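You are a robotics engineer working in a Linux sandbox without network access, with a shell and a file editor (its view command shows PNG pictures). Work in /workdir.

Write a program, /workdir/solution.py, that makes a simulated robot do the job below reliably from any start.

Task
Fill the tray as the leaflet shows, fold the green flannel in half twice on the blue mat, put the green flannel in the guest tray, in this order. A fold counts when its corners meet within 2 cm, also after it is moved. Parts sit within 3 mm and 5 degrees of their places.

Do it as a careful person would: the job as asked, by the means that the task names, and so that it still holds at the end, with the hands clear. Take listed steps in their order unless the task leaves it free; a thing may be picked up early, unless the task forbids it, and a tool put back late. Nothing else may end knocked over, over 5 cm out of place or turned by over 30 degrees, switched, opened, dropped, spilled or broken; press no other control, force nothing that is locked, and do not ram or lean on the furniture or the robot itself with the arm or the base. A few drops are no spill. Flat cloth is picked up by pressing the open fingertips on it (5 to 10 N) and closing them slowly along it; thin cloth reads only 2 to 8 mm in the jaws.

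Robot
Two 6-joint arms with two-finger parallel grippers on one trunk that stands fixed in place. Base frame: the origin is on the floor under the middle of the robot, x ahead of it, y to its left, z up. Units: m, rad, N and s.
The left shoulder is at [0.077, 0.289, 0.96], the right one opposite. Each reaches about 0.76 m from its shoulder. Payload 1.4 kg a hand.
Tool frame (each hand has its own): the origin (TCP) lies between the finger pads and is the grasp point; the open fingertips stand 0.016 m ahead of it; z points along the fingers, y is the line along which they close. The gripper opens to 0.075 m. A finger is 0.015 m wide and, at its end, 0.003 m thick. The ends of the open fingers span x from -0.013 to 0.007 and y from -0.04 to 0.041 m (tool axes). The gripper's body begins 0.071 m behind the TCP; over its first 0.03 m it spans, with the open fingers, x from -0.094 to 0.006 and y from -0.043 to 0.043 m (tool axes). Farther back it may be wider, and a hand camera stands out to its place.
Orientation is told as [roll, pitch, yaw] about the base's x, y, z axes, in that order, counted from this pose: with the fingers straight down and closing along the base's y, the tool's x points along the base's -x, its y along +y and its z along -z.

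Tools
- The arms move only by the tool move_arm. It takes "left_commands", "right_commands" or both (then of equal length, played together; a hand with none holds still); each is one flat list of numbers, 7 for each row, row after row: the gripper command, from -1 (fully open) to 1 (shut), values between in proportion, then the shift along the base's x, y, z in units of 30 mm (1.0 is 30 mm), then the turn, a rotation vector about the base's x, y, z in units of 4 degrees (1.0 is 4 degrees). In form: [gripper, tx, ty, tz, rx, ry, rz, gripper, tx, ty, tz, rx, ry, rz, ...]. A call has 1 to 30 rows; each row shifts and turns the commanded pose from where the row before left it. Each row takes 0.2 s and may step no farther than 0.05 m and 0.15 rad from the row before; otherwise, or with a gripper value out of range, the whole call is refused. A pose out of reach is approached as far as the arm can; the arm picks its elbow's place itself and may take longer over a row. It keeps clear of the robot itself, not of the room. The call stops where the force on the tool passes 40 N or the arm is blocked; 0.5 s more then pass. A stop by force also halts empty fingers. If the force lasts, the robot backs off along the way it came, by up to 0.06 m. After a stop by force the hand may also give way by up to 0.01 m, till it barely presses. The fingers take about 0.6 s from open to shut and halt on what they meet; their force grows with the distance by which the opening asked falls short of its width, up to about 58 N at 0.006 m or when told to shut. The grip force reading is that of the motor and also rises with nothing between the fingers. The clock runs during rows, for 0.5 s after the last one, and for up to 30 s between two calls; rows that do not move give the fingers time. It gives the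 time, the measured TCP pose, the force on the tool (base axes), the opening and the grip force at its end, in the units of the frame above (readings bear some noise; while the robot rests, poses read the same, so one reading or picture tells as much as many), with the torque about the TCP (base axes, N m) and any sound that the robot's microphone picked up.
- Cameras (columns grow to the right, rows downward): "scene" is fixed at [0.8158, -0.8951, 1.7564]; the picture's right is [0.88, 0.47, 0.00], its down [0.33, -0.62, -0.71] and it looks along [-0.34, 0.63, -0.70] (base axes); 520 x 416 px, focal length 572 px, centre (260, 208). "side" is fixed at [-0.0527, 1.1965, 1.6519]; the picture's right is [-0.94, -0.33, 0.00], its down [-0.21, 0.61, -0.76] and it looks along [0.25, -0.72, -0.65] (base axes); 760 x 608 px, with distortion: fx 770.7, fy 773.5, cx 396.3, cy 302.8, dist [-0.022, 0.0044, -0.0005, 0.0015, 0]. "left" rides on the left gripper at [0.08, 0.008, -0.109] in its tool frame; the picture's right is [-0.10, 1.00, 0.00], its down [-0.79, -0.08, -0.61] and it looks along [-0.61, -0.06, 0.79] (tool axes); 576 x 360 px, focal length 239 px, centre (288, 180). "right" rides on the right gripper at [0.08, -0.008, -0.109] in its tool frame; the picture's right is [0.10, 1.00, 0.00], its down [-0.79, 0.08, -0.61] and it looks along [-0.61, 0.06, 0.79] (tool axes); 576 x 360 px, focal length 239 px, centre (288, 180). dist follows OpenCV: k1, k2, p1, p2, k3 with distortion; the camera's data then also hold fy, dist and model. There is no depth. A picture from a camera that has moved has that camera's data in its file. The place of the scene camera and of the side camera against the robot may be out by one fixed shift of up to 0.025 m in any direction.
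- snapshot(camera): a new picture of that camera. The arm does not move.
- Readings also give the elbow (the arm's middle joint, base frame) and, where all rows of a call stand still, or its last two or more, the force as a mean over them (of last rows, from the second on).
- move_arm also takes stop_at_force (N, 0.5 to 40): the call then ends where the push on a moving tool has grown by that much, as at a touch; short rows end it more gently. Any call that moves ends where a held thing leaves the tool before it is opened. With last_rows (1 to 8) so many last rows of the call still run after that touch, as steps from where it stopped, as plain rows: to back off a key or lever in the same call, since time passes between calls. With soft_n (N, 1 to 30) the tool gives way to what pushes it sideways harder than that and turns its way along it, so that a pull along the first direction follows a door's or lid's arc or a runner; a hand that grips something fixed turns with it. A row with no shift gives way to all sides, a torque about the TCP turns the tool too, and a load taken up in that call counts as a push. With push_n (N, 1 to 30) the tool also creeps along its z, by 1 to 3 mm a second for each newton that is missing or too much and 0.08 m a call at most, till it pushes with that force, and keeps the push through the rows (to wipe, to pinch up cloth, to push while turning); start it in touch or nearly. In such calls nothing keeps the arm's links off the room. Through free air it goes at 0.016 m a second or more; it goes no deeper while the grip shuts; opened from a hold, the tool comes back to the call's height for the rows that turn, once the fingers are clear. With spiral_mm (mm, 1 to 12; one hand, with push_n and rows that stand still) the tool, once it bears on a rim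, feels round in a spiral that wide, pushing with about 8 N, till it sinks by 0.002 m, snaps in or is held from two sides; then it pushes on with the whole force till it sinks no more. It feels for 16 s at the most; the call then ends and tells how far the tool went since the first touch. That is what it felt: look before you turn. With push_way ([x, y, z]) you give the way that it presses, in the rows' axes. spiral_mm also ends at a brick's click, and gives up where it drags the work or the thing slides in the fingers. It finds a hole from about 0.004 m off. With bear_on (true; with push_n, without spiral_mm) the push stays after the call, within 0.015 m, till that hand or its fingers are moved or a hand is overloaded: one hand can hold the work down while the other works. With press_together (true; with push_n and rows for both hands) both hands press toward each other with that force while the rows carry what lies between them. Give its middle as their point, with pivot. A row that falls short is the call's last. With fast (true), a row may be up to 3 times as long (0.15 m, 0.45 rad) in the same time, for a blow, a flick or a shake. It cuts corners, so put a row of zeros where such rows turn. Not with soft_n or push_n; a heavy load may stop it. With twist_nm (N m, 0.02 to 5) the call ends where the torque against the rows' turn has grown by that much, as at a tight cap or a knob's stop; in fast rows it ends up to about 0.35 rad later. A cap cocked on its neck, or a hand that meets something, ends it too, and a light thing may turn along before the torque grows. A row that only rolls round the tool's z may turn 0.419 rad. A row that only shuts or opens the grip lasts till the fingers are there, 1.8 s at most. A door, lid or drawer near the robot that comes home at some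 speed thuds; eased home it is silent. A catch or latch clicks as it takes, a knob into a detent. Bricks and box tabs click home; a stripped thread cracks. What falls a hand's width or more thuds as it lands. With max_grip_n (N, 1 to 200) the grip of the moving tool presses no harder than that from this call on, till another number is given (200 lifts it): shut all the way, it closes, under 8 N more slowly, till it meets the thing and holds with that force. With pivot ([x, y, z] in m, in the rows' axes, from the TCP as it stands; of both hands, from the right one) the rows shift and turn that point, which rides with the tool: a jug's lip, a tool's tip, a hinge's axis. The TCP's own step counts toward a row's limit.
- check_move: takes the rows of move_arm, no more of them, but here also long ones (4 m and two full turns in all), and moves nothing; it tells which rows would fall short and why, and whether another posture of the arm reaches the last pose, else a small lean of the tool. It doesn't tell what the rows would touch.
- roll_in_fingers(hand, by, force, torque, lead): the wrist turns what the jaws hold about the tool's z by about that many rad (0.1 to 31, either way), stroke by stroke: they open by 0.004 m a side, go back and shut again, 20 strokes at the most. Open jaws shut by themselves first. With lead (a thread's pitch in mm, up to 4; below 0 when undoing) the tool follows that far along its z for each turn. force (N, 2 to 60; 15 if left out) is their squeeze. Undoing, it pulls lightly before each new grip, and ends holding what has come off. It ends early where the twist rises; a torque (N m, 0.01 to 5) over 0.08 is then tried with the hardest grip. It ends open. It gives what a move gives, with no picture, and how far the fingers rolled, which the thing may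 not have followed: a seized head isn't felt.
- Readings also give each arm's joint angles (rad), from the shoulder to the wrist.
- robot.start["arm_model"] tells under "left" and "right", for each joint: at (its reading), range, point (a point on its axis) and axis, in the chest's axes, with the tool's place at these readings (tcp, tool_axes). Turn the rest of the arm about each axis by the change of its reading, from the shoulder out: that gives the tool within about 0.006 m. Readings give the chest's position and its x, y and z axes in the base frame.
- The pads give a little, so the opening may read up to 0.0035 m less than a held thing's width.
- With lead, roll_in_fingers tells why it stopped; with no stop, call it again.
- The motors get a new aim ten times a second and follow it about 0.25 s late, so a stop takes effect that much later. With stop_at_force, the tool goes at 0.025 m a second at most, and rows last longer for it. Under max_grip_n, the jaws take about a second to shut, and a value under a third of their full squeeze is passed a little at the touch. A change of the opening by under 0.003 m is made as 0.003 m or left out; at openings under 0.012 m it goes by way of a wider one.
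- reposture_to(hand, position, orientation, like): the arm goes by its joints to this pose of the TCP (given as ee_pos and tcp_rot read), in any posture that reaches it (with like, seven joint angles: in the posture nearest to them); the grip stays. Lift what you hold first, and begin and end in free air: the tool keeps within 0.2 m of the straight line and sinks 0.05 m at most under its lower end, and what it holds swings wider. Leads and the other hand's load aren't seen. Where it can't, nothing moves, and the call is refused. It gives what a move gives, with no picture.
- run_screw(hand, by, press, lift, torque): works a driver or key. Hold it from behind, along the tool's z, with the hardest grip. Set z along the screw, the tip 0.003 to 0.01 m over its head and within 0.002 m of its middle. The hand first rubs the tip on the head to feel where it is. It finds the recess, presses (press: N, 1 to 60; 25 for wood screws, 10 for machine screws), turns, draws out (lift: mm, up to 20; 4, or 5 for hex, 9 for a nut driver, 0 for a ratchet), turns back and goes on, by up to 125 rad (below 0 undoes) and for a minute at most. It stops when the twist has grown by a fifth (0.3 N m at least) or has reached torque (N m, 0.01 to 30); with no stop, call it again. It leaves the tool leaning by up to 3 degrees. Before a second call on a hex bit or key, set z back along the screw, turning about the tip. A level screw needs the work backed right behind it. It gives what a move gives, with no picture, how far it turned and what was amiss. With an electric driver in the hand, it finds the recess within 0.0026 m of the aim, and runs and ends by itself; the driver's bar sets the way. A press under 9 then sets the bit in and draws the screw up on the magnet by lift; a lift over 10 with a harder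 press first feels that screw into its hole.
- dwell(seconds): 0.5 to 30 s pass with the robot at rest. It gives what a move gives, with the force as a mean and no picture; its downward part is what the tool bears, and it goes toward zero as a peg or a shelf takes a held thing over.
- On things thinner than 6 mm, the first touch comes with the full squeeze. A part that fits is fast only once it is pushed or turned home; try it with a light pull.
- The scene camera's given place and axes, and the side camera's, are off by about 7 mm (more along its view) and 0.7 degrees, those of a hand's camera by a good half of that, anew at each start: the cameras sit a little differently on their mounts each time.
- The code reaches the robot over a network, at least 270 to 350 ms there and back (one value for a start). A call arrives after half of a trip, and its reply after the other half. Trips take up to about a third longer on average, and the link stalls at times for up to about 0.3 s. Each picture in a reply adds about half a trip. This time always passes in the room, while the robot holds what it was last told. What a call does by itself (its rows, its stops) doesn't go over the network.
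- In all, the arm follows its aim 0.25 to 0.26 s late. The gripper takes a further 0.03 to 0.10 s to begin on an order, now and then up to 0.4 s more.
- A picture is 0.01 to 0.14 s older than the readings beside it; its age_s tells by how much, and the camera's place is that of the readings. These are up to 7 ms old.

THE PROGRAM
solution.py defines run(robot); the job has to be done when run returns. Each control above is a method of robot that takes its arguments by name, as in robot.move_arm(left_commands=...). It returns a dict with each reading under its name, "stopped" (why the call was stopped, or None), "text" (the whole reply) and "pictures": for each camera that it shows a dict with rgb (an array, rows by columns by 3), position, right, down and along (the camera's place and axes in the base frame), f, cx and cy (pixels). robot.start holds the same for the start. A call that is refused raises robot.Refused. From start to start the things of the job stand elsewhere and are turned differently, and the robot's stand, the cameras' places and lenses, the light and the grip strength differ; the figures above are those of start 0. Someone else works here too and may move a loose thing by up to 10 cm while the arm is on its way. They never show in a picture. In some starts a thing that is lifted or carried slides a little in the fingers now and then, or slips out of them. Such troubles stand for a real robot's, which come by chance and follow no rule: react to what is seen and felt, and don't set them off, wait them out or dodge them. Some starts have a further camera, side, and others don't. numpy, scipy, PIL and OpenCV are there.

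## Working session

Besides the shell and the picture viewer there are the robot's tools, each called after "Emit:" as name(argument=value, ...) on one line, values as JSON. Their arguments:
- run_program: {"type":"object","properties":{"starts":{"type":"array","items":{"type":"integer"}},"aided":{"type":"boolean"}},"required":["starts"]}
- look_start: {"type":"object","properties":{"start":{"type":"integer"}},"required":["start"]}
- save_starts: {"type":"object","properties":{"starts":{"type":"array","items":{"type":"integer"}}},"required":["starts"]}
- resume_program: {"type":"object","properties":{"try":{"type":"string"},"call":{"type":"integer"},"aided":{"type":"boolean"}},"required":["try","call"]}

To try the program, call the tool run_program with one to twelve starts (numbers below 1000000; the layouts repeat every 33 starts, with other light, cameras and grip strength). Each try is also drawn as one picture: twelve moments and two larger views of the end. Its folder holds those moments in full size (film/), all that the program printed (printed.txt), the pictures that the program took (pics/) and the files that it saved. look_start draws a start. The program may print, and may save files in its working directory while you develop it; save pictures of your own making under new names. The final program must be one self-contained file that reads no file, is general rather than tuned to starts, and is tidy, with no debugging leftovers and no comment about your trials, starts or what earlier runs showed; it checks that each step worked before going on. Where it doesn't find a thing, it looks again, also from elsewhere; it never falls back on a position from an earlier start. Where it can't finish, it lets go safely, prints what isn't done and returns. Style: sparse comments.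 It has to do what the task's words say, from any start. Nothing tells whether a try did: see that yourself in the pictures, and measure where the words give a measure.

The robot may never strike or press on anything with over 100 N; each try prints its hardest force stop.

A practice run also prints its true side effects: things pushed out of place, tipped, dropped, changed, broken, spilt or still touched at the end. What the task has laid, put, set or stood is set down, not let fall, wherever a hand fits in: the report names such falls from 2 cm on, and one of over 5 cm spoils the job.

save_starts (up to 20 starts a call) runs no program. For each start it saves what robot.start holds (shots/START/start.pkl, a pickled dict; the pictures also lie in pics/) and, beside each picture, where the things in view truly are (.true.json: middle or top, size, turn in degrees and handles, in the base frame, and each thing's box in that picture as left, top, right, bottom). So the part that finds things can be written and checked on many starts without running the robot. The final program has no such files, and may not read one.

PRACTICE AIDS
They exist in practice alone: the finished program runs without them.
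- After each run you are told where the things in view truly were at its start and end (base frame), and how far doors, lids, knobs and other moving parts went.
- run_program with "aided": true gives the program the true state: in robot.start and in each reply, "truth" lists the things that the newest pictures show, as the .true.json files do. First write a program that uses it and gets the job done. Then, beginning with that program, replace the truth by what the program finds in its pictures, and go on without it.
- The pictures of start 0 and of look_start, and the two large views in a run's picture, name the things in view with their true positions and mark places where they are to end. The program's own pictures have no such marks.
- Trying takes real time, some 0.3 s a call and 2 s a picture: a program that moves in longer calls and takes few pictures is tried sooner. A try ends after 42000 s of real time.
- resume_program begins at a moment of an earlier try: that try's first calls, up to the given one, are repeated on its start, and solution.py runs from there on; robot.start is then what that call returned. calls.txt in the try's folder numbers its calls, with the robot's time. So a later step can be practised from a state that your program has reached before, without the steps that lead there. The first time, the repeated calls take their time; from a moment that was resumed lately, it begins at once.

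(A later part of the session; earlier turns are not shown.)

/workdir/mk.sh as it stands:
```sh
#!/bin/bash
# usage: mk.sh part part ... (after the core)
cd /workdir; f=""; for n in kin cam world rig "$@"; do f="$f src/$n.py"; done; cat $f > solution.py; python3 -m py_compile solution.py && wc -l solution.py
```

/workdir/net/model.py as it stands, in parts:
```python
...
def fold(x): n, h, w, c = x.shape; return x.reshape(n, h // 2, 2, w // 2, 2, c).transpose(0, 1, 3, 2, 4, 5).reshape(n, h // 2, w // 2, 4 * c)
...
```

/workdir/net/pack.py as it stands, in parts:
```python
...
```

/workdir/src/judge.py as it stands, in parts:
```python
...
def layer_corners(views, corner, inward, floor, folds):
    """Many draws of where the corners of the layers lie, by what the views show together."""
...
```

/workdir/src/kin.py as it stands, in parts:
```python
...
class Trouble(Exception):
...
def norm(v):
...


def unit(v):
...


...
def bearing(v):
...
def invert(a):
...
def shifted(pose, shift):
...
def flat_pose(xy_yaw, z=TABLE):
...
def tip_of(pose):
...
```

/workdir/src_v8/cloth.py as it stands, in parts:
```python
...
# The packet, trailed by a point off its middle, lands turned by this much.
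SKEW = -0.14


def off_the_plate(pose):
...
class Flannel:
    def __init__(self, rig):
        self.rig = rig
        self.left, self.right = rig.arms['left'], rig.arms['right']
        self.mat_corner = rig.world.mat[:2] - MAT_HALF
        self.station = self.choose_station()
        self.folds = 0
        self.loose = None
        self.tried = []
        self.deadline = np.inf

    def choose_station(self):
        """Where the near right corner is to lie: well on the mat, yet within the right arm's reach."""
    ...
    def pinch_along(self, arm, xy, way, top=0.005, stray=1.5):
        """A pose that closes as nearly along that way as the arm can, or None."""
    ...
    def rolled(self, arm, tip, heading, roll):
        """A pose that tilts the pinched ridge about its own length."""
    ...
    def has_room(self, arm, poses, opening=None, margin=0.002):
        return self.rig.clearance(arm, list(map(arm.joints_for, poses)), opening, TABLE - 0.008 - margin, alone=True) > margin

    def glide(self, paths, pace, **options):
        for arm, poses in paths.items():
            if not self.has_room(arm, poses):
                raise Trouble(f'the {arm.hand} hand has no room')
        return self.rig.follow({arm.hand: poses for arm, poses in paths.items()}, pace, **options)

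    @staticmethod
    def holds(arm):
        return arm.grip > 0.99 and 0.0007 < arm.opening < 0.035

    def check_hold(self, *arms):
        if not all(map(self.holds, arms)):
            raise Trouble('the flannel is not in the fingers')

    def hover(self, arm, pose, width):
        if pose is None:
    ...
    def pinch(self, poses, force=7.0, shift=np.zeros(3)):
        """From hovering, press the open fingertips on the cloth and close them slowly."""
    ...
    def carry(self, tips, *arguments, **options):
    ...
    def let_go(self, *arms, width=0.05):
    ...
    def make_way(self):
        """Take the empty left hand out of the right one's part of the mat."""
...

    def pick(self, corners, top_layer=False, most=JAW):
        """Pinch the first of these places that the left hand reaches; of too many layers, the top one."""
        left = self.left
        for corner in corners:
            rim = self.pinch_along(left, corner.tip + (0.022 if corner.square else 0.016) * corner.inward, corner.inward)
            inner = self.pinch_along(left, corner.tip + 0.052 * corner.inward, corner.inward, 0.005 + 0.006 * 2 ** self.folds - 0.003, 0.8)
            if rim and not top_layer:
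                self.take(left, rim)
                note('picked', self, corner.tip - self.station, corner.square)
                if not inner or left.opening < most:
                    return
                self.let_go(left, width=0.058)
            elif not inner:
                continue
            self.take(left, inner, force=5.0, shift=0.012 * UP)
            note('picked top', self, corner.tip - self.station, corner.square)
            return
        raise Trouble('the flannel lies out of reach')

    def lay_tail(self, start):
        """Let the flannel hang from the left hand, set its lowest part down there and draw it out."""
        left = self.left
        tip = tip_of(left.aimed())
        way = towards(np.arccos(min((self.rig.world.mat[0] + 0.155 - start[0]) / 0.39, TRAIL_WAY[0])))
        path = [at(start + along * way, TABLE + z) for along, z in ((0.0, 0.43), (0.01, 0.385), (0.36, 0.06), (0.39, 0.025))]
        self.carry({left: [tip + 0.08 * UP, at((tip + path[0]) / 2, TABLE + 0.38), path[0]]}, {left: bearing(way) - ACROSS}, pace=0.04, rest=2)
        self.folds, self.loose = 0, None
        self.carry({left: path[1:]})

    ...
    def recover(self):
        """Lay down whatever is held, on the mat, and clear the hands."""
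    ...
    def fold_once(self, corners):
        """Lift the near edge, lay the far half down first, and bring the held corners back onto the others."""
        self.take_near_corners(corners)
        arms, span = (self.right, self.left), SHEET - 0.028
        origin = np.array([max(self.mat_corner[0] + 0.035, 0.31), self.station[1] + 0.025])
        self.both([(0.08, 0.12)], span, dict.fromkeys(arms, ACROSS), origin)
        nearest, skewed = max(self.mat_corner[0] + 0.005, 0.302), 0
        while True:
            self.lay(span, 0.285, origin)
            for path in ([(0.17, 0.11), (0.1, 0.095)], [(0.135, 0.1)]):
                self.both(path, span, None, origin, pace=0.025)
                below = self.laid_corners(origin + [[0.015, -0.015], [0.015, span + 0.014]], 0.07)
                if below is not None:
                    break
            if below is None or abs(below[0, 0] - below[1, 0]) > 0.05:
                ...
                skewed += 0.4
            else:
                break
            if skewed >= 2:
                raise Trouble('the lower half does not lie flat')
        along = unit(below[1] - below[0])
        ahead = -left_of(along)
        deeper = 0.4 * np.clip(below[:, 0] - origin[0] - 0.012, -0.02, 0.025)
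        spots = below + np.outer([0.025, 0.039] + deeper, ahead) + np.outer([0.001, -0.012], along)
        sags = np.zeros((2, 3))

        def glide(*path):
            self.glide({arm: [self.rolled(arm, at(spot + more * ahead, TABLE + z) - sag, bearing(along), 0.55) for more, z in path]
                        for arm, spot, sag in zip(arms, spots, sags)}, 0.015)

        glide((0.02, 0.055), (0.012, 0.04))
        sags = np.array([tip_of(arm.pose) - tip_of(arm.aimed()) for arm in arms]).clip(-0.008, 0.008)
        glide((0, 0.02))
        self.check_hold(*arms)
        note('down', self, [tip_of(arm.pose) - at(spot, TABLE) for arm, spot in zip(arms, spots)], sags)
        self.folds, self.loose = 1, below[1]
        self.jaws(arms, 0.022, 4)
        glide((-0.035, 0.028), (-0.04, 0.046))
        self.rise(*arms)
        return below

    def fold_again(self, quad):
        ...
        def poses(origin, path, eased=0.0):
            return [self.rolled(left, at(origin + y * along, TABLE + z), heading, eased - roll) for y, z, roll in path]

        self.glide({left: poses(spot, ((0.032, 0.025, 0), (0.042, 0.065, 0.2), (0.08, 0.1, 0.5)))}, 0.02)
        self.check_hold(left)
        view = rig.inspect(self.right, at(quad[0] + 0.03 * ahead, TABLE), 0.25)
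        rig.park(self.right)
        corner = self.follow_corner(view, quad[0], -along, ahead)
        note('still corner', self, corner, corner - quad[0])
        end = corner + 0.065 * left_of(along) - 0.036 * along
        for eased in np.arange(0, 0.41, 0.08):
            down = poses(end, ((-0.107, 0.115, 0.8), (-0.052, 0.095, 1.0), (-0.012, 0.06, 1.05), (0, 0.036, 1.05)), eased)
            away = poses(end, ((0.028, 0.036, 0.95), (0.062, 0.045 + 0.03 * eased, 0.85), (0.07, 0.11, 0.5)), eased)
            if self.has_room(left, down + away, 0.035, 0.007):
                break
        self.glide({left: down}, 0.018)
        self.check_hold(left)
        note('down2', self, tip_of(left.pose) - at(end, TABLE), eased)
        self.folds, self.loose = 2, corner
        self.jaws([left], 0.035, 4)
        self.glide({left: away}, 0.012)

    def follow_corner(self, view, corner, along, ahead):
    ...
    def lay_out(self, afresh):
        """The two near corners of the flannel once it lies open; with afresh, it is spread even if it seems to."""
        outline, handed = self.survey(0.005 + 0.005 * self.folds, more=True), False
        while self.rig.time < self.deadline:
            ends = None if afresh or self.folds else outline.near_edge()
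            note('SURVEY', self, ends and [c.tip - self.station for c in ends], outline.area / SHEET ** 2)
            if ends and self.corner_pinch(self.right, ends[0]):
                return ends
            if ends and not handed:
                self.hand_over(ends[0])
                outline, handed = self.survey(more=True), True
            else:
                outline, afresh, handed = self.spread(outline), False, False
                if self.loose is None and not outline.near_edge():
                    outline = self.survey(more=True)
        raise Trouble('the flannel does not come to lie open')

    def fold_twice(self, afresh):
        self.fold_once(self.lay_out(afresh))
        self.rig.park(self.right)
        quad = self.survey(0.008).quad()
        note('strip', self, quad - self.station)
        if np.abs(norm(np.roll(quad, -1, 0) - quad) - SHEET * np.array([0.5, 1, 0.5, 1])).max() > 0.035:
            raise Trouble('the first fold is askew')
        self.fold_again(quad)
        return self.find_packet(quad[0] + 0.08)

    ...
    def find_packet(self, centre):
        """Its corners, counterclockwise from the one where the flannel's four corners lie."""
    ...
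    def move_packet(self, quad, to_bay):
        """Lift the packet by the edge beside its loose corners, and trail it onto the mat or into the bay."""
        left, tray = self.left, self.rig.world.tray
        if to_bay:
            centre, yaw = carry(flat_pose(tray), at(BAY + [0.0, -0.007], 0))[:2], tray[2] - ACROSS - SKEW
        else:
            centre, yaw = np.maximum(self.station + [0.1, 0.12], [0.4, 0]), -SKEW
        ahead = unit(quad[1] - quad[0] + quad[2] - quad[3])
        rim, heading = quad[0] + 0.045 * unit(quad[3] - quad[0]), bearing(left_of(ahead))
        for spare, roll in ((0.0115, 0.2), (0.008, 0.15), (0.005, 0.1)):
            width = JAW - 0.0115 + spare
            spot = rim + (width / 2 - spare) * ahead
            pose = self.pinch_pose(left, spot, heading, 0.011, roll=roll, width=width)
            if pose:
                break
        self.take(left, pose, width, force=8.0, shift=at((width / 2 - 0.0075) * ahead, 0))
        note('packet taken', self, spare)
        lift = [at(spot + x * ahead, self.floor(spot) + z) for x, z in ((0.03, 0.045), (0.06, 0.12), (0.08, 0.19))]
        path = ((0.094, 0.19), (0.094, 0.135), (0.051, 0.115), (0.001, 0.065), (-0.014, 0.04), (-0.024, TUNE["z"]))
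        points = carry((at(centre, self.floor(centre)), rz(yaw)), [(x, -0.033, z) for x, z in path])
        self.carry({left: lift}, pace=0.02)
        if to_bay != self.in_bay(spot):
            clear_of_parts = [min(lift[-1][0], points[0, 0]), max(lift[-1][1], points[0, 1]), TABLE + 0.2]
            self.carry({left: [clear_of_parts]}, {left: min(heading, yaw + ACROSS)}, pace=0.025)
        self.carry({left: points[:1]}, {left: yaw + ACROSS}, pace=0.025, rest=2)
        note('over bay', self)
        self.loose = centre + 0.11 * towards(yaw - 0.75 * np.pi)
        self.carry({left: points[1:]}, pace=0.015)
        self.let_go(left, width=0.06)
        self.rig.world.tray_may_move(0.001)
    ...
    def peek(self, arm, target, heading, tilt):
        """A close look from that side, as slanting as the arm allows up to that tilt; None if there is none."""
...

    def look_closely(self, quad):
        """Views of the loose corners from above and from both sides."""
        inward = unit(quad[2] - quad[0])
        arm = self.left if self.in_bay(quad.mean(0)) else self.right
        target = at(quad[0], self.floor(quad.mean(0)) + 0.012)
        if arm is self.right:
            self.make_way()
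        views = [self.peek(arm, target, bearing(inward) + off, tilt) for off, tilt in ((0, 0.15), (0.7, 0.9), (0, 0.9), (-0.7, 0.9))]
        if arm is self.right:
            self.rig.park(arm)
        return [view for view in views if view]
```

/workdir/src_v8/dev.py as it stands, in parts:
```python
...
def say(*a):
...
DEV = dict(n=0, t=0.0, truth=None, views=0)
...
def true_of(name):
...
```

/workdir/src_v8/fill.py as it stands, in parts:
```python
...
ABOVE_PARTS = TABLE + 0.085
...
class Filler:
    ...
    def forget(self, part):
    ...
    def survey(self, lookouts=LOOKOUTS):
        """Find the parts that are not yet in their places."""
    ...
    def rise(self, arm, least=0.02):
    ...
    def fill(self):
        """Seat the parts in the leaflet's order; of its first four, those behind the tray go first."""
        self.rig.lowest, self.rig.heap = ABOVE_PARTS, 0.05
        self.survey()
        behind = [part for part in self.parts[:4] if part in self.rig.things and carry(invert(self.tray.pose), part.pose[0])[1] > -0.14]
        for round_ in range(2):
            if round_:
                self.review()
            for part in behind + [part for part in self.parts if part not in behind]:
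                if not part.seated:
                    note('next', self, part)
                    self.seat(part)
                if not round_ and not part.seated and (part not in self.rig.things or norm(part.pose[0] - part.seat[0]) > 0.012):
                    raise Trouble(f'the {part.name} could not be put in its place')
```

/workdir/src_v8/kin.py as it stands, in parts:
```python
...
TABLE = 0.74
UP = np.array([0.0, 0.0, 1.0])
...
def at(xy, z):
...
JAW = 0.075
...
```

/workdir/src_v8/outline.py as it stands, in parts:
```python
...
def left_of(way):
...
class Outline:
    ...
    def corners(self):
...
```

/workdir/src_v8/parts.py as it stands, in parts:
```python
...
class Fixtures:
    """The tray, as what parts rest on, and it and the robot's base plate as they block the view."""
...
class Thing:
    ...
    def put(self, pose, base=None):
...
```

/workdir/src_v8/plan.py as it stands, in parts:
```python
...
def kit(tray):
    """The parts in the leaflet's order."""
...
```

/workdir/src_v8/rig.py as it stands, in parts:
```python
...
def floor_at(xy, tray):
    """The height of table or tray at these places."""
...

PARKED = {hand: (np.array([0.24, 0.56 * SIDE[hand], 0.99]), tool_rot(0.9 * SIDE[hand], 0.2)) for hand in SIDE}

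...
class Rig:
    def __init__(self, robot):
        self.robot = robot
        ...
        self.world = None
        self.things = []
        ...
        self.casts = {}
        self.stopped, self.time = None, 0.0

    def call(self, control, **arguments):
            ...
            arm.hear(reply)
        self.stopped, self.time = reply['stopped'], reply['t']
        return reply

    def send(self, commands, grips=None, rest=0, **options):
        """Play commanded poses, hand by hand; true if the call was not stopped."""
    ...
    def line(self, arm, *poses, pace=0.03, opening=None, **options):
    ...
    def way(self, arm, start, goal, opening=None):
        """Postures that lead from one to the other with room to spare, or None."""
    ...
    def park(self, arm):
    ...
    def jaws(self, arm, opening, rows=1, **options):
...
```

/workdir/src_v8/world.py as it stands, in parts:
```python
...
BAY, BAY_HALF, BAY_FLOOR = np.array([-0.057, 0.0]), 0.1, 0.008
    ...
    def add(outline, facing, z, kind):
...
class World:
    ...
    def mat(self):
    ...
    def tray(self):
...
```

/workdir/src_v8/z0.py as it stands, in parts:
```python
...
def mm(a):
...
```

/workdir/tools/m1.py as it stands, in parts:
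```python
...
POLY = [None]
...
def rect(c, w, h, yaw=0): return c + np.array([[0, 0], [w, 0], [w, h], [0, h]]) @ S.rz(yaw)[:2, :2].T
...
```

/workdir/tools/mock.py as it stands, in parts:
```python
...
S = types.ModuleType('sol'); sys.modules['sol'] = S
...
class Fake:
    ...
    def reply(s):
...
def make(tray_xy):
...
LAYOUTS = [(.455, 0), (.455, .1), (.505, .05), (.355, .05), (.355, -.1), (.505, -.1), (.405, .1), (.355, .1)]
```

```bash
cd /workdir; python - <<'E'
p='src/cloth.py'; s=open(p).read()
def rep(a,b):
    global s
    assert s.count(a)==1,(s.count(a),a)
    s=s.replace(a,b)
rep('''SKEW = -0.14
''','''SKEW = -0.14
MEET = 0.02
''')
rep('''        self.tried = []
        self.deadline = np.inf
''','''        self.tried = []
        self.tuck = np.zeros(2)
        self.chances = {'mat': 0.0, 'bay': 0.0}
''')
rep('''    @staticmethod
    def holds(arm):''','''    def back_off(self, paths, pace):
        """Draw the open fingers out along as much of these paths as there is room for, then rise."""
        count = min(next((k for k, pose in enumerate(poses) if not self.has_room(arm, [pose])), len(poses)) for arm, poses in paths.items())
        if count:
            self.glide({arm: poses[:count] for arm, poses in paths.items()}, pace)
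        self.rise(*paths)

    @staticmethod
    def holds(arm):''')
a=s.index('    def pick(self'); b=s.index('    def lay_tail')
s=s[:a]+'''    def pick(self, corners, top_layer=False, most=JAW):
        """Pinch the first of these places that the left hand gets hold of; of too many layers, the top one."""
        left, misses = self.left, 0
        for corner in corners:
            rim = self.pinch_along(left, corner.tip + (0.022 if corner.square else 0.016) * corner.inward, corner.inward)
            inner = self.pinch_along(left, corner.tip + 0.052 * corner.inward, corner.inward, 0.002 + 0.006 * 2 ** self.folds, 0.8)
            tries = [(rim, most if inner else JAW, {}), (inner, JAW, dict(force=5.0, shift=0.012 * UP)), (rim, JAW, dict(force=9.0))]
            for pose, widest, options in tries[top_layer:] if inner or not top_layer else []:
                if pose is None:
                    continue
                self.hover(left, pose, 0.058)
                with contextlib.suppress(Trouble):
                    self.pinch({left: pose}, **options)
                note('picked top' if pose is inner else 'picked', self, corner.tip - self.station, corner.square)
                if self.holds(left) and left.opening < widest:
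                    return
                misses += not self.holds(left)
                self.let_go(left, width=0.058)
            if misses > 3:
                break
        raise Trouble('the left hand gets no hold of the flannel')

'''+s[b:]
rep("max(self.mat_corner[0] + 0.035, 0.31)","max(self.mat_corner[0] + 0.035, 0.316)")
rep("max(self.mat_corner[0] + 0.005, 0.302)","max(self.mat_corner[0] + 0.005, 0.31)")
rep("[0.025, 0.039] + deeper","[0.023, 0.038] + deeper")
rep('''        def glide(*path):
            self.glide({arm: [self.rolled(arm, at(spot + more * ahead, TABLE + z) - sag, bearing(along), 0.55) for more, z in path]
                        for arm, spot, sag in zip(arms, spots, sags)}, 0.015)

        glide((0.02, 0.055), (0.012, 0.04))
''','''        def paths(*path):
            return {arm: [self.rolled(arm, at(spot + more * ahead, TABLE + z) - sag, bearing(along), 0.55) for more, z in path]
                    for arm, spot, sag in zip(arms, spots, sags)}

        self.glide(paths((0.02, 0.055), (0.012, 0.04)), 0.015)
''')
rep("        glide((0, 0.02))\n","        self.glide(paths((0, 0.02)), 0.015)\n")
rep('''        glide((-0.035, 0.028), (-0.04, 0.046))
        self.rise(*arms)
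        return below
''','''        self.back_off(paths((-0.022, 0.025), (-0.035, 0.028), (-0.04, 0.046)), 0.015)
''')
rep('''        note('still corner', self, corner, corner - quad[0])
        end = corner + 0.065 * left_of(along) - 0.036 * along
''','''        draws = layer_corners([view], corner, unit(ahead - along), TABLE, 1)
        self.tuck = 0.85 * np.median((draws[:, -1] - draws[:, 0]) @ ahead) * ahead
        note('still corner', self, corner, corner - quad[0], self.tuck)
        end = corner + (0.063 + min(norm(self.tuck) / 2, 0.01)) * left_of(along) - 0.036 * along
''')
rep('''away = poses(end, ((0.028, 0.036, 0.95), (0.062, 0.045 + 0.03 * eased, 0.85), (0.07, 0.11, 0.5)), eased)''',
'''away = poses(end, ((0.028, 0.036, 0.95), (0.045, 0.04 + 0.015 * eased, 0.9), (0.062, 0.045 + 0.03 * eased, 0.85), (0.07, 0.11, 0.5)), eased)''')
rep("        self.glide({left: away}, 0.012)\n","        self.back_off({left: away}, 0.012)\n")
rep("while self.rig.time < self.deadline:","while self.rig.time_left > 0:")
rep('''        self.fold_once(self.lay_out(afresh))
''','''        self.chances = {'mat': 0.0, 'bay': 0.0}
        self.fold_once(self.lay_out(afresh))
''')
rep("BAY + [0.0, -0.007]","BAY + [0.002, -0.005]")
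rep('TUNE["z"]','0.052')
rep('''        self.carry({left: lift}, pace=0.02)
''','''        self.tuck, self.chances['bay'] = np.zeros(2), 0.0
        self.carry({left: lift}, pace=0.02)
''')
a=s.index('    def look_closely')
s=s[:a]+'''    def corner_gaps(self, quad):
        """Draws of the widest gap between the loose corners, from close looks from above and from both sides."""
        inward, floor = unit(quad[2] - quad[0]), self.floor(quad.mean(0))
        angles, views = [(0, 0.15), (0.7, 0.9), (0, 0.9), (-0.7, 0.9)], []
        for arm in (self.left, self.right) if floor > TABLE else (self.right, self.left):
            if arm is self.right:
                self.make_way()
            views += filter(None, [self.peek(arm, at(quad[0], floor + 0.012), bearing(inward) + off, tilt) for off, tilt in angles])
            if arm is self.right:
                self.rig.park(arm)
            if len(views) > 2:
                break
        if len(views) < 2:
            raise Trouble('the corners cannot be seen')
        draws = layer_corners(views[-4:], quad[0], inward, floor, 2)
        # The second layer's corner may be hidden now; it was in sight before the second fold.
        draws = np.concatenate([draws, draws[:, :1] + self.tuck], 1)
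        note('judged', self, quad, views, draws)
        return norm(draws[:, :, None] - draws[:, None]).max((1, 2))

    def fits_bay(self, quad):
        return np.abs(carry(invert(flat_pose(self.rig.world.tray)), np.c_[quad, np.zeros(4)])[:, :2] - BAY).max() < BAY_HALF + 0.008

    def neaten(self, quad):
        """Lift and lay the packet again while its corners nearly meet; gives it, and whether they were seen to meet."""
        in_bay = self.in_bay(quad.mean(0))
        for limit in (0.04, 0.03, 0.027, 0.025, 0.024, 0.0):
            gaps = self.corner_gaps(quad)
            chance, before = (gaps < MEET).mean(), self.chances['mat']
            if in_bay:
                chance = self.chances['bay'] = chance * self.fits_bay(quad)
            else:
                chance = self.chances['mat'] = max(chance, before + 0.7 * chance * (1 - before))
            # The less time there is to fold it anew, the less sure it has to be.
            met = chance >= 0.85 * (1 - np.exp(-max(self.rig.time_left - 500, 0) / 1200))
            if met or np.median(gaps) > limit:
                break
            quad = self.move_packet(quad, in_bay)
        return quad, met

    def stow(self, quad):
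        """Get the corners to meet on the mat, then in the bay; if they will not, the packet is left on the mat."""
        for _ in range(2):
            if not self.in_bay(quad.mean(0)):
                quad, met = self.neaten(quad)
                if not met or self.chances['mat'] and self.width > 0.03 and self.rig.time_left > 500:
                    return False
                quad = self.move_packet(quad, True)
            quad, met = self.neaten(quad)
            if met:
                return True
            quad = self.move_packet(quad, False)
        return False

    def fold_and_stow(self):
        troubles = 0
        while self.rig.time_left > 0 and troubles < 25:
            try:
                if troubles == 1 and self.folds == 2:
                    quad = self.find_packet(self.survey(0.014, more=True).centre)
                else:
                    quad, troubles = self.fold_twice(troubles % 3 == 2), 0
                if self.stow(quad):
                    return True
                troubles = 0
            except Exception as trouble:
                print(f'Flannel: {trouble}; trying again.')
                note('TROUBLE', self, trouble)
                troubles += 1
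                with contextlib.suppress(Trouble):
                    self.recover()
        return False
'''
rep('''                if not met or self.chances['mat'] and self.width > 0.03 and self.rig.time_left > 500:
''','''                if not met:
''')
rep('''            quad = self.move_packet(quad, False)
        return False
''','''            quad, self.chances['mat'] = self.move_packet(quad, False), 0.0
        return False
''')
open(p,'w').write(s)

p='src/rig.py'; s=open(p).read()
rep("        self.stopped, self.time = None, 0.0\n","        self.stopped, self.time_left, self.began = None, TIME_LIMIT, time.monotonic()\n")
rep("        self.stopped, self.time = reply['stopped'], reply['t']\n","        self.stopped, self.time_left = reply['stopped'], TIME_LIMIT - max(reply['t'], (time.monotonic() - self.began) / 4)\n")
rep("PARKED = {hand:","TIME_LIMIT = 9000\nPARKED = {hand:")
open(p,'w').write(s)

p='src/fill.py'; s=open(p).read()
rep('''        self.rig.lowest, self.rig.heap = ABOVE_PARTS, 0.05
        self.survey()
''','''        self.rig.lowest, self.rig.heap = ABOVE_PARTS, 0.05
        for part in self.parts:
            if isinstance(part.base, Arm):
                self.forget(part)
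        self.survey()
''')
open(p,'w').write(s)
E
cat > src/main.py <<'E'


# ---------------------------------------------------------------- the job

def clear_hands(rig):
    """Set down what is still held, and take the hands out of the way."""
    for arm in rig.arms.values():
        with contextlib.suppress(Trouble):
            if arm.grip > 0.99:
                tip = tip_of(arm.pose)
                rig.line(arm, shifted(arm.pose, (floor_at(tip[:2], rig.world.tray) + 0.02 - tip[2]) * UP), pace=0.01, stop_at_force=12)
                rig.jaws(arm, min(arm.opening + 0.02, JAW), 3)
        arm.load = np.zeros((0, 4))
        with contextlib.suppress(Trouble):
            rig.park(arm)


def fill_tray(rig):
    """Gives the names of the parts that were not seen to sit in their places, and whether all are in the tray at least."""
    filler = Filler(rig)
    for _ in range(3):
        try:
            filler.fill()
            return [part.name for part in filler.parts if not part.seated], True
        except Exception as trouble:
            print(f'Tray: {trouble}.')
            note('trouble', filler, filler.parts[0], trouble)
            clear_hands(rig)
    return [part.name for part in filler.parts if not part.seated], False


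def do_job(rig, undone):
    get_bearings(rig)
    amiss, filled = fill_tray(rig)
    undone[:1] = [f'the {name} is not in its place' for name in amiss]
    if not filled:
        return
    rig.lowest, rig.heap = TABLE, 0.0
    rig.send({hand: [arm.aim] for hand, arm in rig.arms.items()}, max_grip_n=200)
    flannel = Flannel(rig)
    if flannel.fold_and_stow():
        undone[-2:] = ["the flannel's corners may be over 2 cm apart"] * int(min(flannel.chances.values()) < 0.6)


def run(robot):
    rig = Rig(robot)
    undone = ['the tray is not filled', 'the flannel is not folded', 'the flannel is not in the tray']
    try:
        do_job(rig, undone)
    except Trouble as trouble:
        print(f'Stopped: {trouble}.')
    if rig.world:
        clear_hands(rig)
    print('Not done: ' + '; '.join(undone) + '.' if undone else 'Done.')
E
cat > src/z13.py <<'E'

_bearings = get_bearings
def get_bearings(rig):
    for t in rig.robot.start.get('truth') or []:
        if t['name'] == 'blue mat': DEV['tray'] = np.array(t.get('top', t.get('centre'))) - [0.025, 0.425, 0]
    _bearings(rig)
    DEV.setdefault('tray', at(rig.world.tray[:2], 0))
    say('world', rig.world.tray, rig.world.mat, DEV.get('tray'))
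def layer_ids():
    held = [a for a in DEV['log'] if a[0] == 'down'][-1]
    T, T2 = (norm(held[2] - tip_of(held[3][h][0])).argmin() for h in ('right', 'left'))
    return [(2 * T - T2) % 4, T, (2 * T2 - T) % 4, T2]
def tray_state(rig):
    t = true_of('guest tray')
    return t and mm(np.array(t['centre'])[:2] - DEV['tray'][:2]) + '%.1f' % t['yaw']
_note = note
def note(tag, f, *a):
    try:
        if tag == 'TROUBLE' or tag == 'trouble' and len(a) > 1 and not isinstance(a[1], Trouble):
            say('WHERE', ' '.join('%s:%d' % (t.name, t.lineno) for t in traceback.extract_tb(a[-1].__traceback__)[1:8]), repr(a[-1]))
            a = a[:-1] + (repr(a[-1]),)
        if tag != 'judged': return _note(tag, f, *a)
        rig, (q, views, draws) = f.rig, a; bay = f.in_bay(q.mean(0)); gaps = norm(draws[:, :, None] - draws[:, None]).max((1, 2)); m = np.median(draws, 0)
        centre = carry(flat_pose(rig.world.tray), at(BAY, 0))[:2] if bay else np.maximum(f.station + [0.1, 0.12], [0.4, 0])
        kind = 'F2' if DEV.get('last') == 'down2' else 'bay' if bay else 'mat'
        out = ['STATE', kind, 'P%.2f est %s' % ((gaps < MEET).mean(), mm(float(np.median(gaps)))), mm(m[[1, 3, 2]] - m[0])]
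        if flannel():
            ids = layer_ids(); c = corners(rig)[ids]
            out += ['true', mm(norm(c[:, None, :2] - c[:, :2]).max()), mm(c[1:, :2] - c[0, :2]), 'z' + mm(c[:, 2] - TABLE)]
            say('peek', 'BAY' if bay else 'F2', *[v.n for v in views], 'ids', *ids)
            _note('state', f, 'F2' if kind == 'F2' else 'HOP ' + kind, q, ids)
        say(*out, 'quad', mm(q - centre), 'v', len(views), 'tray', tray_state(rig))
    except Exception:
        say('NOTE FAILED', traceback.format_exc())
    finally:
        if tag in ('down2', 'over bay'): DEV['last'] = tag
def print(*a):
    say('PRINT', *a)
    import builtins; builtins.print(*a)
_job = run
def run(robot):
    _job(robot)
TIME_LIMIT = 4300
E
cat src/q0.py | sed -n 2p | cut -c1-50; tail -n 1 net/h1.log | cut -c1-100; cat tools/mock.py | head -60 | cut -c1-200; cat tools/m3.py | cut -c1-200
```

```text
TN = dict(zip(['green bottle','orange bottle','pin
657 84s [2.74 3.17 2.64 2.3 ] real nll [2.43 3.23 2.67 2.23] med [1.  3.1 1.3 0.8]
"""kinematic stand-in for the robot, to catch errors and reach problems offline"""
import sys, os, pickle, types, numpy as np
os.makedirs('/tmp/mock', exist_ok=True); os.chdir('/tmp/mock')
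if os.path.exists('say.txt'): os.remove('say.txt')
S = types.ModuleType('sol'); sys.modules['sol'] = S
exec(compile(open('/workdir/solution.py').read(), '/workdir/solution.py', 'exec'), S.__dict__)
from scipy.spatial.transform import Rotation as Rot
class Fake:
    class Refused(Exception): pass
    def __init__(s):
        s.pose = {h: S.PARKED[h] for h in S.SIDE}; s.open = {h: .075 for h in S.SIDE}; s.t = 0; s.trace = []
        s.start = pickle.load(open('/workdir/shots/0/start.pkl', 'rb')); s.start.update(s.reply())
    def reply(s):
        r = dict(t=s.t, stopped=None, text='')
        for h, (p, R) in s.pose.items():
            q = S.ik(h, (p, R)); assert q is not None, 'out of reach'
            r.update({h + '_joint angles': np.insert(q, 2, 0), h + '_ee_pos': p, h + '_tcp_rot': Rot.from_matrix(R @ S.DOWN).as_euler('xyz'),
                      h + '_opening': s.open[h], h + '_contact_force': [0, 0, 0]})
        return r
    def move_arm(s, left_commands=None, right_commands=None, **kw):
        n = len(left_commands or right_commands) // 7
        for k in range(n):
            for h, c in (('left', left_commands), ('right', right_commands)):
                if c:
                    row = np.array(c[7 * k:7 * k + 7]); assert abs(row[0]) <= 1, row
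                    s.pose[h] = S.nudged(s.pose[h], row[1:] * np.repeat([.03, np.radians(4)], 3)); s.open[h] = max(.075 * (1 - row[0]) / 2, .004)
            s.trace.append((dict(s.pose), dict(s.open)))
        s.t += .2 * n + .9
        return s.reply()
    def reposture_to(s, hand, position, orientation): return s.reply()
    def dwell(s, seconds): s.t += seconds; return s.reply()
def make(tray_xy):
    robot = Fake(); rig = S.Rig(robot)
    rig.world = S.World(np.r_[tray_xy, 0], np.r_[np.add(tray_xy, [.025, .425]), 0])
    rig.picture = lambda c: None
    rig.look = lambda arm: types.SimpleNamespace(n=0)
    for a in rig.arms.values(): a.unsure = False
    return robot, rig
LAYOUTS = [(.455, 0), (.455, .1), (.505, .05), (.355, .05), (.355, -.1), (.505, -.1), (.405, .1), (.355, .1)]
exec(open('/workdir/tools/m1.py').read().split('for L in')[0])
for L in [LAYOUTS[int(a)] for a in sys.argv[1:]] or LAYOUTS:
    robot, rig = make(L); tray = S.Fixtures(rig.world)
    for part in S.kit(tray): part.put(part.seat, tray); rig.things.append(part)
    f = S.Flannel(rig); print(L, f.station.round(3), f.mat_corner.round(3)); S.TUNE['z'] = .038
    st = f.station; NEXT = [None]
    def note(tag, *a):
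        if tag in ('over bay', 'down2'): POLY[0] = NEXT[0]
        if tag == 'down': POLY[0] = rect(np.array([x, st[1] + .01]), .158, .31); NEXT[0] = rect(POLY[0][0], .16, .16)
        if tag == 'stretched': POLY[0] = rect(np.array([x, st[1] + .01]), .31, .31)
    S.note = note
    def t(name, fn):
        t0, c0 = robot.t, time.process_time()
        try: r = fn(); print('  ', name, 'ok %.0fs cpu %.1f' % (robot.t - t0, time.process_time() - c0)) if os.environ.get('V') else 0; return r
        except S.Trouble as e:
            print('  ', name, 'TROUBLE', e, [(x.name, x.lineno) for x in traceback.extract_tb(e.__traceback__)[2:6]]); f.recover()
    def close(q):
        out = []
        def look(arm):
            d = S.at(q[0], .752) - S.carry(arm.aimed(), [.08, 0, -.109]); out.append('%.2f/%.2f' % (np.arccos(-S.unit(d)[2]), S.norm(d))); return 1
        keep = rig.look; rig.look = look; t('close', lambda: f.look_closely(q)); rig.look = keep; print('    peeks', *out)
    x = max(f.mat_corner[0] + 0.035, 0.31) + .015
    POLY[0] = rect(st + [0.0, 0.01], .31, .31)
    q = t('fold', lambda: f.fold_twice(False)); close(q)
    bay = np.add(L, S.BAY); mat = np.maximum(st + [.1, .12], [.4, 0])
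    for to_bay in (True, True, False, False):
        NEXT[0] = rect(bay - [.08, .085], .16, .16) if to_bay else rect(mat - [.073, .08], .16, .16)
        q = t('move %d' % to_bay, lambda: f.move_packet(q, to_bay))
        if q is None: break
        if to_bay: close(q)
```

```bash
cd /workdir; (cd net; python pack.py gall >/dev/null); ./mk.sh setup parts plan fill outline judge cloth main weights z0 q0 z13 dev; cat > tools/m4.py <<'E'
exec(open('/workdir/tools/m1.py').read().split('for L in')[0])
for L in [LAYOUTS[int(a)] for a in sys.argv[1:]] or LAYOUTS:
    robot, rig = make(L); tray = S.Fixtures(rig.world)
    for part in S.kit(tray): part.put(part.seat, tray); rig.things.append(part)
    f = S.Flannel(rig); st = f.station; NEXT = [None]; ev = []
    x = max(f.mat_corner[0] + 0.035, 0.316) + .015
    bay = np.add(L, S.BAY); mat = np.maximum(st + [.1, .12], [.4, 0])
    def note(tag, *a):
        if tag in ('over bay', 'down2'): POLY[0] = NEXT[0]
        if tag == 'down': POLY[0] = rect(np.array([x, st[1] + .01]), .158, .31); NEXT[0] = rect(POLY[0][0], .16, .16)
        if tag == 'down2': ev.append('eased%.2f' % a[-1])
        if tag == 'stretched': POLY[0] = rect(np.array([x, st[1] + .01]), .31, .31)
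        if tag == 'judged': ev.append('J%d' % len(a[2]))
        if tag == 'TROUBLE': print(a[1], [(x.name, x.lineno) for x in traceback.extract_tb(a[1].__traceback__)[1:6]]); rig.began -= 1e5
    S.note = note; S.print = lambda *a: 0
    gaps = iter([.004, .023, .01, .023, .05, .01, .01])
    S.layer_corners = lambda views, corner, inward, floor, folds: corner + np.array([[[0, 0]] * 3 + [[next(gaps), 0]]] * 9)
    mp = f.move_packet
    def move_packet(q, to_bay):
        NEXT[0] = rect(bay - [.08, .085], .16, .16) if to_bay else rect(mat - [.073, .08], .16, .16); ev.append('>' + 'mb'[to_bay]); return mp(q, to_bay)
    f.move_packet = move_packet
    bo = f.back_off
    def back_off(paths, pace):
        ev.append('room' + '/'.join(''.join('01'[bool(f.has_room(arm, [p]))] for p in poses) for arm, poses in paths.items())); bo(paths, pace)
    f.back_off = back_off
    POLY[0] = rect(st + [0.0, 0.01], .31, .31)
    r = f.fold_and_stow(); S.clear_hands(rig); print(L, r, '%.0fs' % robot.t, *ev)
E
cd tools; (OMP_NUM_THREADS=1 python m4.py 0 3 4 5 7 2>&1 | tail -20 | cut -c1-220)
```

```text
3476 solution.py
(0.455, 0) True 423s room111/111 eased0.00 room1111 J4 >m J4 >b J4 >b J4 >m J4 >b J4
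(0.355, 0.05) True 411s room111/111 eased0.24 room1111 J4 >m J3 >b J4 >b J4 >m J3 >b J4
(0.355, -0.1) True 412s room111/111 eased0.00 room1111 J4 >m J4 >b J4 >b J4 >m J4 >b J4
(0.505, -0.1) True 441s room111/111 eased0.00 room1111 J4 >m J4 >b J4 >b J4 >m J4 >b J4
(0.355, 0.1) True 409s room111/111 eased0.40 room1011 J4 >m J3 >b J3 >b J3 >m J3 >b J3
```

```bash
cd /workdir; python - <<'E'
p='src/cloth.py'; s=open(p).read()
a=s.index('    def back_off'); b=s.index('    @staticmethod')
s=s[:a]+'''    def back_off(self, paths, pace):
        """Draw the open fingers out along these paths, a little higher or less far where room is short, then rise."""
        def roomy(arm, pose):
            return next((p for p in (shifted(pose, z * UP) for z in np.arange(0, 0.017, 0.004)) if self.has_room(arm, [p])), None)

        paths = {arm: [roomy(arm, pose) for pose in poses] + [None] for arm, poses in paths.items()}
        count = min([pose is None for pose in poses].index(True) for poses in paths.values())
        if count:
            self.glide({arm: poses[:count] for arm, poses in paths.items()}, pace)
        self.rise(*paths)

'''+s[b:]
open(p,'w').write(s)
E
wc -l src/{kin,cam,world,rig,setup,parts,plan,fill,outline,judge,cloth,main,weights}.py | tr '\n' ' '; sleep 100; tail -n 1 net/h1.log | cut -c1-100; cd net; OMP_NUM_THREADS=1 python pack.py h1 | tail -c 10;  OMP_NUM_THREADS=1 python chk.py 046,047,048,049 s049; cd ..; ./mk.sh setup parts plan fill outline judge cloth main weights z0 q0 z13 dev; cd tools; OMP_NUM_THREADS=1 python m4.py 7 2>&1 | tail -5 | cut -c1-220
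```

```text
   246 src/kin.py    135 src/cam.py    278 src/world.py    372 src/rig.py     30 src/setup.py    354 src/parts.py    188 src/plan.py    421 src/fill.py    147 src/outline.py     70 src/judge.py    657 src/cloth.py     54 src/main.py    367 src/weights.py   3319 total 2200 281s [2.57 3.14 2.62 2.18] real nll [2.28 2.92 2.44 2.12] med [0.8 1.9 1.  0.7]
6)] 50685
n 122 bias 0.1 mad 0.9 sd 3.2 0.30:37/48 0.50:34/42 0.70:28/30 0.85:23/23 of 38 0.11 s each
16/18 9/9 7/6 -2/-2 3/5 -1/-2 17/20 6/5 5/6 -5/-2 7/11 12/11 4/6 13/26 3/3 10/9 11/15 10/8 37/24 21/26 3481 solution.py
(0.355, 0.1) True 411s room111/111 eased0.40 room1011 J4 >m J3 >b J3 >b J3 >m J3 >b J3
```

```bash
cd /workdir; cp -r src src_v9
```

```text
(no output)
```

Emit:
run_program(starts=[135,138,142,146,149,151,153,155,157,160,162,164], aided=true)

```text
start 135: the program crashed; ended at 57 s after 28 calls; force stops 0; side effects: none; picture: runs/050_start135/film.png
truly, at the start (base frame, m): green mini bottle middle [0.484, -0.226, 0.781], turned -106.0 degrees; orange mini bottle middle [0.643, -0.179, 0.781], turned -116.0 degrees; pink mini bottle middle [0.521, -0.284, 0.781], turned 127.0 degrees; mini toothpaste middle [0.503, -0.145, 0.782], turned 132.0 degrees; teal dish middle [0.284, -0.184, 0.749], turned 84.0 degrees; lilac soap middle [0.408, -0.198, 0.751], turned 70.0 degrees; china pot middle [0.403, -0.285, 0.762], turned 55.0 degrees; red votive candle middle [0.594, -0.28, 0.754], turned -142.0 degrees; bamboo lid middle [0.311, -0.315, 0.753], turned 77.0 degrees; green flannel middle [0.446, 0.345, 0.764], its own corners [[0.556, 0.386, 0.745], [0.446, 0.31, 0.744], [0.504, 0.294, 0.744], [0.371, 0.486, 0.749]], 23% lying open; blue mat top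 [0.48, 0.425, 0.74], turned 90.0 degrees; guest tray top [0.398, 0.0, 0.748], turned -90.0 degrees; guest tray middle [0.455, 0.0, 0.754], turned -90.0 degrees
truly, at the end (base frame, m): green mini bottle middle [0.484, -0.226, 0.781], turned -106.0 degrees; orange mini bottle middle [0.643, -0.179, 0.781], turned -116.0 degrees; pink mini bottle middle [0.521, -0.284, 0.781], turned 127.0 degrees; mini toothpaste middle [0.503, -0.145, 0.782], turned 132.0 degrees; teal dish middle [0.284, -0.184, 0.749], turned 84.0 degrees; lilac soap middle [0.408, -0.198, 0.751], turned 70.0 degrees; china pot middle [0.403, -0.285, 0.762], turned 55.0 degrees; red votive candle middle [0.594, -0.28, 0.754], turned -142.0 degrees; bamboo lid middle [0.311, -0.315, 0.753], turned 77.0 degrees; green flannel middle [0.446, 0.345, 0.764], its own corners [[0.556, 0.386, 0.745], [0.446, 0.31, 0.744], [0.504, 0.294, 0.744], [0.371, 0.486, 0.749]], 23% lying open; blue mat top [0.48, 0.425, 0.74], turned 90.0 degrees; guest tray top [0.398, 0.0, 0.748], turned -90.0 degrees; folded pink t-shirt middle [0.446, 0.811, 0.79], turned -90.0 degrees; folded cream t-shirt middle [0.449, 0.804, 0.77], turned -89.0 degrees; folded blue t-shirt middle [0.453, 0.808, 0.75], turned -91.0 degrees
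Traceback (most recent call last):
  File "solution.py", line 3460, in run
    try: _run(Spy(robot))
         ~~~~^^^^^^^^^^^^
  File "solution.py", line 3422, in run
    _job(robot)
    ~~~~^^^^^^^
  File "solution.py", line 2947, in run
    do_job(rig, undone)
    ~~~~~~^^^^^^^^^^^^^
  File "solution.py", line 2931, in do_job
    get_bearings(rig)
    ~~~~~~~~~~~~^^^^^
  File "solution.py", line 3388, in get_bearings
    say('world', rig.world.tray, rig.world.mat, DEV.get('tray'))
    ~~~^^^^^^^^^^^^^^^^^^^^^^^^^^^^^^^^^^^^^^^^^^^^^^^^^^^^^^^^^
  File "solution.py", line 3431, in say
    with open('say.txt', 'a') as f: print(f'[{DEV["n"]} {DEV["t"]:.0f}s]', *a, file=f)
                                    ~~~~~^^^^^^^^^^^^^^^^^^^^^^^^^^^^^^^^^^^^^^^^^^^^^
TypeError: print() got an unexpected keyword argument 'file'

During handling of the above exception, another exception occurred:

Traceback (most recent call last):
  File "solution.py", line 3462, in run
    say(traceback.format_exc())
    ~~~^^^^^^^^^^^^^^^^^^^^^^^^
  File "solution.py", line 3431, in say
    with open('say.txt', 'a') as f: print(f'[{DEV["n"]} {DEV["t"]:.0f}s]', *a, file=f)
                                    ~~~~~^^^^^^^^^^^^^^^^^^^^^^^^^^^^^^^^^^^^^^^^^^^^^
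TypeError: print() got an unexpected keyword argument 'file'

start 138: the program crashed; ended at 56 s after 28 calls; force stops 0; side effects: none; picture: runs/050_start138/film.png
truly, at the start (base frame, m): green mini bottle middle [0.584, -0.289, 0.781], turned 81.0 degrees; orange mini bottle middle [0.463, -0.328, 0.781], turned -167.0 degrees; pink mini bottle middle [0.676, -0.307, 0.781], turned -47.0 degrees; mini toothpaste middle [0.614, -0.229, 0.782], turned 120.0 degrees; teal dish middle [0.321, -0.23, 0.749], turned -81.0 degrees; lilac soap middle [0.412, -0.238, 0.751], turned -70.0 degrees; china pot middle [0.397, -0.338, 0.762], turned 24.0 degrees; red votive candle middle [0.525, -0.236, 0.754], turned 26.0 degrees; bamboo lid middle [0.319, -0.365, 0.753], turned 104.0 degrees; green flannel middle [0.557, 0.279, 0.763], its own corners [[0.635, 0.363, 0.745], [0.57, 0.247, 0.744], [0.623, 0.244, 0.748], [0.446, 0.385, 0.743]], 24% lying open; blue mat top [0.48, 0.375, 0.74], turned 90.0 degrees; guest tray top [0.398, -0.05, 0.748], turned -90.0 degrees; guest tray middle [0.455, -0.05, 0.754], turned -90.0 degrees
truly, at the end (base frame, m): green mini bottle middle [0.584, -0.289, 0.781], turned 81.0 degrees; orange mini bottle middle [0.463, -0.328, 0.781], turned -167.0 degrees; pink mini bottle middle [0.676, -0.307, 0.781], turned -47.0 degrees; mini toothpaste middle [0.614, -0.229, 0.782], turned 120.0 degrees; teal dish middle [0.321, -0.23, 0.749], turned -81.0 degrees; lilac soap middle [0.412, -0.238, 0.751], turned -70.0 degrees; china pot middle [0.397, -0.338, 0.762], turned 24.0 degrees; red votive candle middle [0.525, -0.236, 0.754], turned 26.0 degrees; bamboo lid middle [0.319, -0.365, 0.753], turned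 104.0 degrees; green flannel middle [0.557, 0.279, 0.763], its own corners [[0.635, 0.363, 0.745], [0.57, 0.247, 0.744], [0.623, 0.244, 0.748], [0.446, 0.385, 0.743]], 24% lying open; guest tray top [0.398, -0.05, 0.748], turned -90.0 degrees; folded pink t-shirt middle [0.446, 0.761, 0.79], turned -90.0 degrees; folded cream t-shirt middle [0.449, 0.754, 0.77], turned -89.0 degrees; folded blue t-shirt middle [0.453, 0.758, 0.75], turned -91.0 degrees; blue bath cup middle [0.325, 0.915, 0.756], turned 90.0 degrees
Traceback (most recent call last):
  File "solution.py", line 3460, in run
    try: _run(Spy(robot))
         ~~~~^^^^^^^^^^^^
  File "solution.py", line 3422, in run
    _job(robot)
    ~~~~^^^^^^^
  File "solution.py", line 2947, in run
    do_job(rig, undone)
    ~~~~~~^^^^^^^^^^^^^
  File "solution.py", line 2931, in do_job
    get_bearings(rig)
    ~~~~~~~~~~~~^^^^^
  File "solution.py", line 3388, in get_bearings
    say('world', rig.world.tray, rig.world.mat, DEV.get('tray'))
    ~~~^^^^^^^^^^^^^^^^^^^^^^^^^^^^^^^^^^^^^^^^^^^^^^^^^^^^^^^^^
  File "solution.py", line 3431, in say
    with open('say.txt', 'a') as f: print(f'[{DEV["n"]} {DEV["t"]:.0f}s]', *a, file=f)
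                                    ~~~~~^^^^^^^^^^^^^^^^^^^^^^^^^^^^^^^^^^^^^^^^^^^^^
TypeError: print() got an unexpected keyword argument 'file'

During handling of the above exception, another exception occurred:

Traceback (most recent call last):
  File "solution.py", line 3462, in run
    say(traceback.format_exc())
    ~~~^^^^^^^^^^^^^^^^^^^^^^^^
  File "solution.py", line 3431, in say
    with open('say.txt', 'a') as f: print(f'[{DEV["n"]} {DEV["t"]:.0f}s]', *a, file=f)
                                    ~~~~~^^^^^^^^^^^^^^^^^^^^^^^^^^^^^^^^^^^^^^^^^^^^^
TypeError: print() got an unexpected keyword argument 'file'

start 142: the program crashed; ended at 55 s after 28 calls; force stops 0; side effects: none; picture: runs/050_start142/film.png
truly, at the start (base frame, m): green mini bottle middle [0.602, -0.315, 0.781], turned -179.0 degrees; orange mini bottle middle [0.531, -0.282, 0.781], turned 100.0 degrees; pink mini bottle middle [0.293, -0.266, 0.781], turned -176.0 degrees; mini toothpaste middle [0.406, -0.165, 0.782], turned 78.0 degrees; teal dish middle [0.247, -0.172, 0.749], turned -66.0 degrees; lilac soap middle [0.341, -0.172, 0.751], turned -158.0 degrees; china pot middle [0.466, -0.261, 0.762], turned -29.0 degrees; red votive candle middle [0.521, -0.183, 0.754], turned 86.0 degrees; bamboo lid middle [0.228, -0.276, 0.753], turned -104.0 degrees; green flannel middle [0.469, 0.302, 0.764], its own corners [[0.552, 0.327, 0.744], [0.474, 0.277, 0.743], [0.534, 0.274, 0.76], [0.375, 0.419, 0.745]], 21% lying open; blue mat top [0.43, 0.425, 0.74], turned 90.0 degrees; guest tray top [0.348, 0.0, 0.748], turned -90.0 degrees; guest tray middle [0.405, 0.0, 0.754], turned -90.0 degrees
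truly, at the end (base frame, m): green mini bottle middle [0.602, -0.315, 0.781], turned -179.0 degrees; orange mini bottle middle [0.531, -0.282, 0.781], turned 100.0 degrees; pink mini bottle middle [0.293, -0.266, 0.781], turned -176.0 degrees; mini toothpaste middle [0.406, -0.165, 0.782], turned 78.0 degrees; teal dish middle [0.247, -0.172, 0.749], turned -66.0 degrees; lilac soap middle [0.341, -0.172, 0.751], turned -158.0 degrees; china pot middle [0.466, -0.261, 0.762], turned -29.0 degrees; red votive candle middle [0.521, -0.183, 0.754], turned 86.0 degrees; bamboo lid middle [0.228, -0.276, 0.753], turned -104.0 degrees; green flannel middle [0.469, 0.302, 0.764], its own corners [[0.552, 0.327, 0.744], [0.474, 0.277, 0.743], [0.534, 0.274, 0.76], [0.375, 0.419, 0.745]], 21% lying open; blue mat top [0.43, 0.425, 0.74], turned 90.0 degrees; guest tray top [0.348, 0.0, 0.748], turned -90.0 degrees; folded pink t-shirt middle [0.396, 0.811, 0.79], turned -90.0 degrees; folded cream t-shirt middle [0.399, 0.804, 0.77], turned -89.0 degrees; folded blue t-shirt middle [0.403, 0.808, 0.75], turned -91.0 degrees
Traceback (most recent call last):
  File "solution.py", line 3460, in run
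    try: _run(Spy(robot))
         ~~~~^^^^^^^^^^^^
  File "solution.py", line 3422, in run
    _job(robot)
    ~~~~^^^^^^^
  File "solution.py", line 2947, in run
    do_job(rig, undone)
    ~~~~~~^^^^^^^^^^^^^
  File "solution.py", line 2931, in do_job
    get_bearings(rig)
    ~~~~~~~~~~~~^^^^^
  File "solution.py", line 3388, in get_bearings
    say('world', rig.world.tray, rig.world.mat, DEV.get('tray'))
    ~~~^^^^^^^^^^^^^^^^^^^^^^^^^^^^^^^^^^^^^^^^^^^^^^^^^^^^^^^^^
  File "solution.py", line 3431, in say
    with open('say.txt', 'a') as f: print(f'[{DEV["n"]} {DEV["t"]:.0f}s]', *a, file=f)
                                    ~~~~~^^^^^^^^^^^^^^^^^^^^^^^^^^^^^^^^^^^^^^^^^^^^^
TypeError: print() got an unexpected keyword argument 'file'

During handling of the above exception, another exception occurred:

Traceback (most recent call last):
  File "solution.py", line 3462, in run
    say(traceback.format_exc())
    ~~~^^^^^^^^^^^^^^^^^^^^^^^^
  File "solution.py", line 3431, in say
    with open('say.txt', 'a') as f: print(f'[{DEV["n"]} {DEV["t"]:.0f}s]', *a, file=f)
                                    ~~~~~^^^^^^^^^^^^^^^^^^^^^^^^^^^^^^^^^^^^^^^^^^^^^
TypeError: print() got an unexpected keyword argument 'file'

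start 146: the program crashed; ended at 55 s after 28 calls; force stops 0; side effects: none; picture: runs/050_start146/film.png
truly, at the start (base frame, m): green mini bottle middle [0.493, -0.27, 0.781], turned 44.0 degrees; orange mini bottle middle [0.632, -0.248, 0.781], turned -66.0 degrees; pink mini bottle middle [0.412, -0.263, 0.781], turned -133.0 degrees; mini toothpaste middle [0.359, -0.259, 0.782], turned 18.0 degrees; teal dish middle [0.255, -0.175, 0.749], turned -85.0 degrees; lilac soap middle [0.351, -0.166, 0.751], turned -73.0 degrees; china pot middle [0.438, -0.202, 0.762], turned 179.0 degrees; red votive candle middle [0.52, -0.198, 0.754], turned -72.0 degrees; bamboo lid middle [0.292, -0.282, 0.753], turned 86.0 degrees; green flannel middle [0.42, 0.279, 0.763], its own corners [[0.503, 0.301, 0.744], [0.423, 0.254, 0.743], [0.488, 0.253, 0.749], [0.329, 0.399, 0.743]], 22% lying open; blue mat top [0.43, 0.425, 0.74], turned 90.0 degrees; guest tray top [0.348, 0.0, 0.748], turned -90.0 degrees; guest tray middle [0.405, 0.0, 0.754], turned -90.0 degrees
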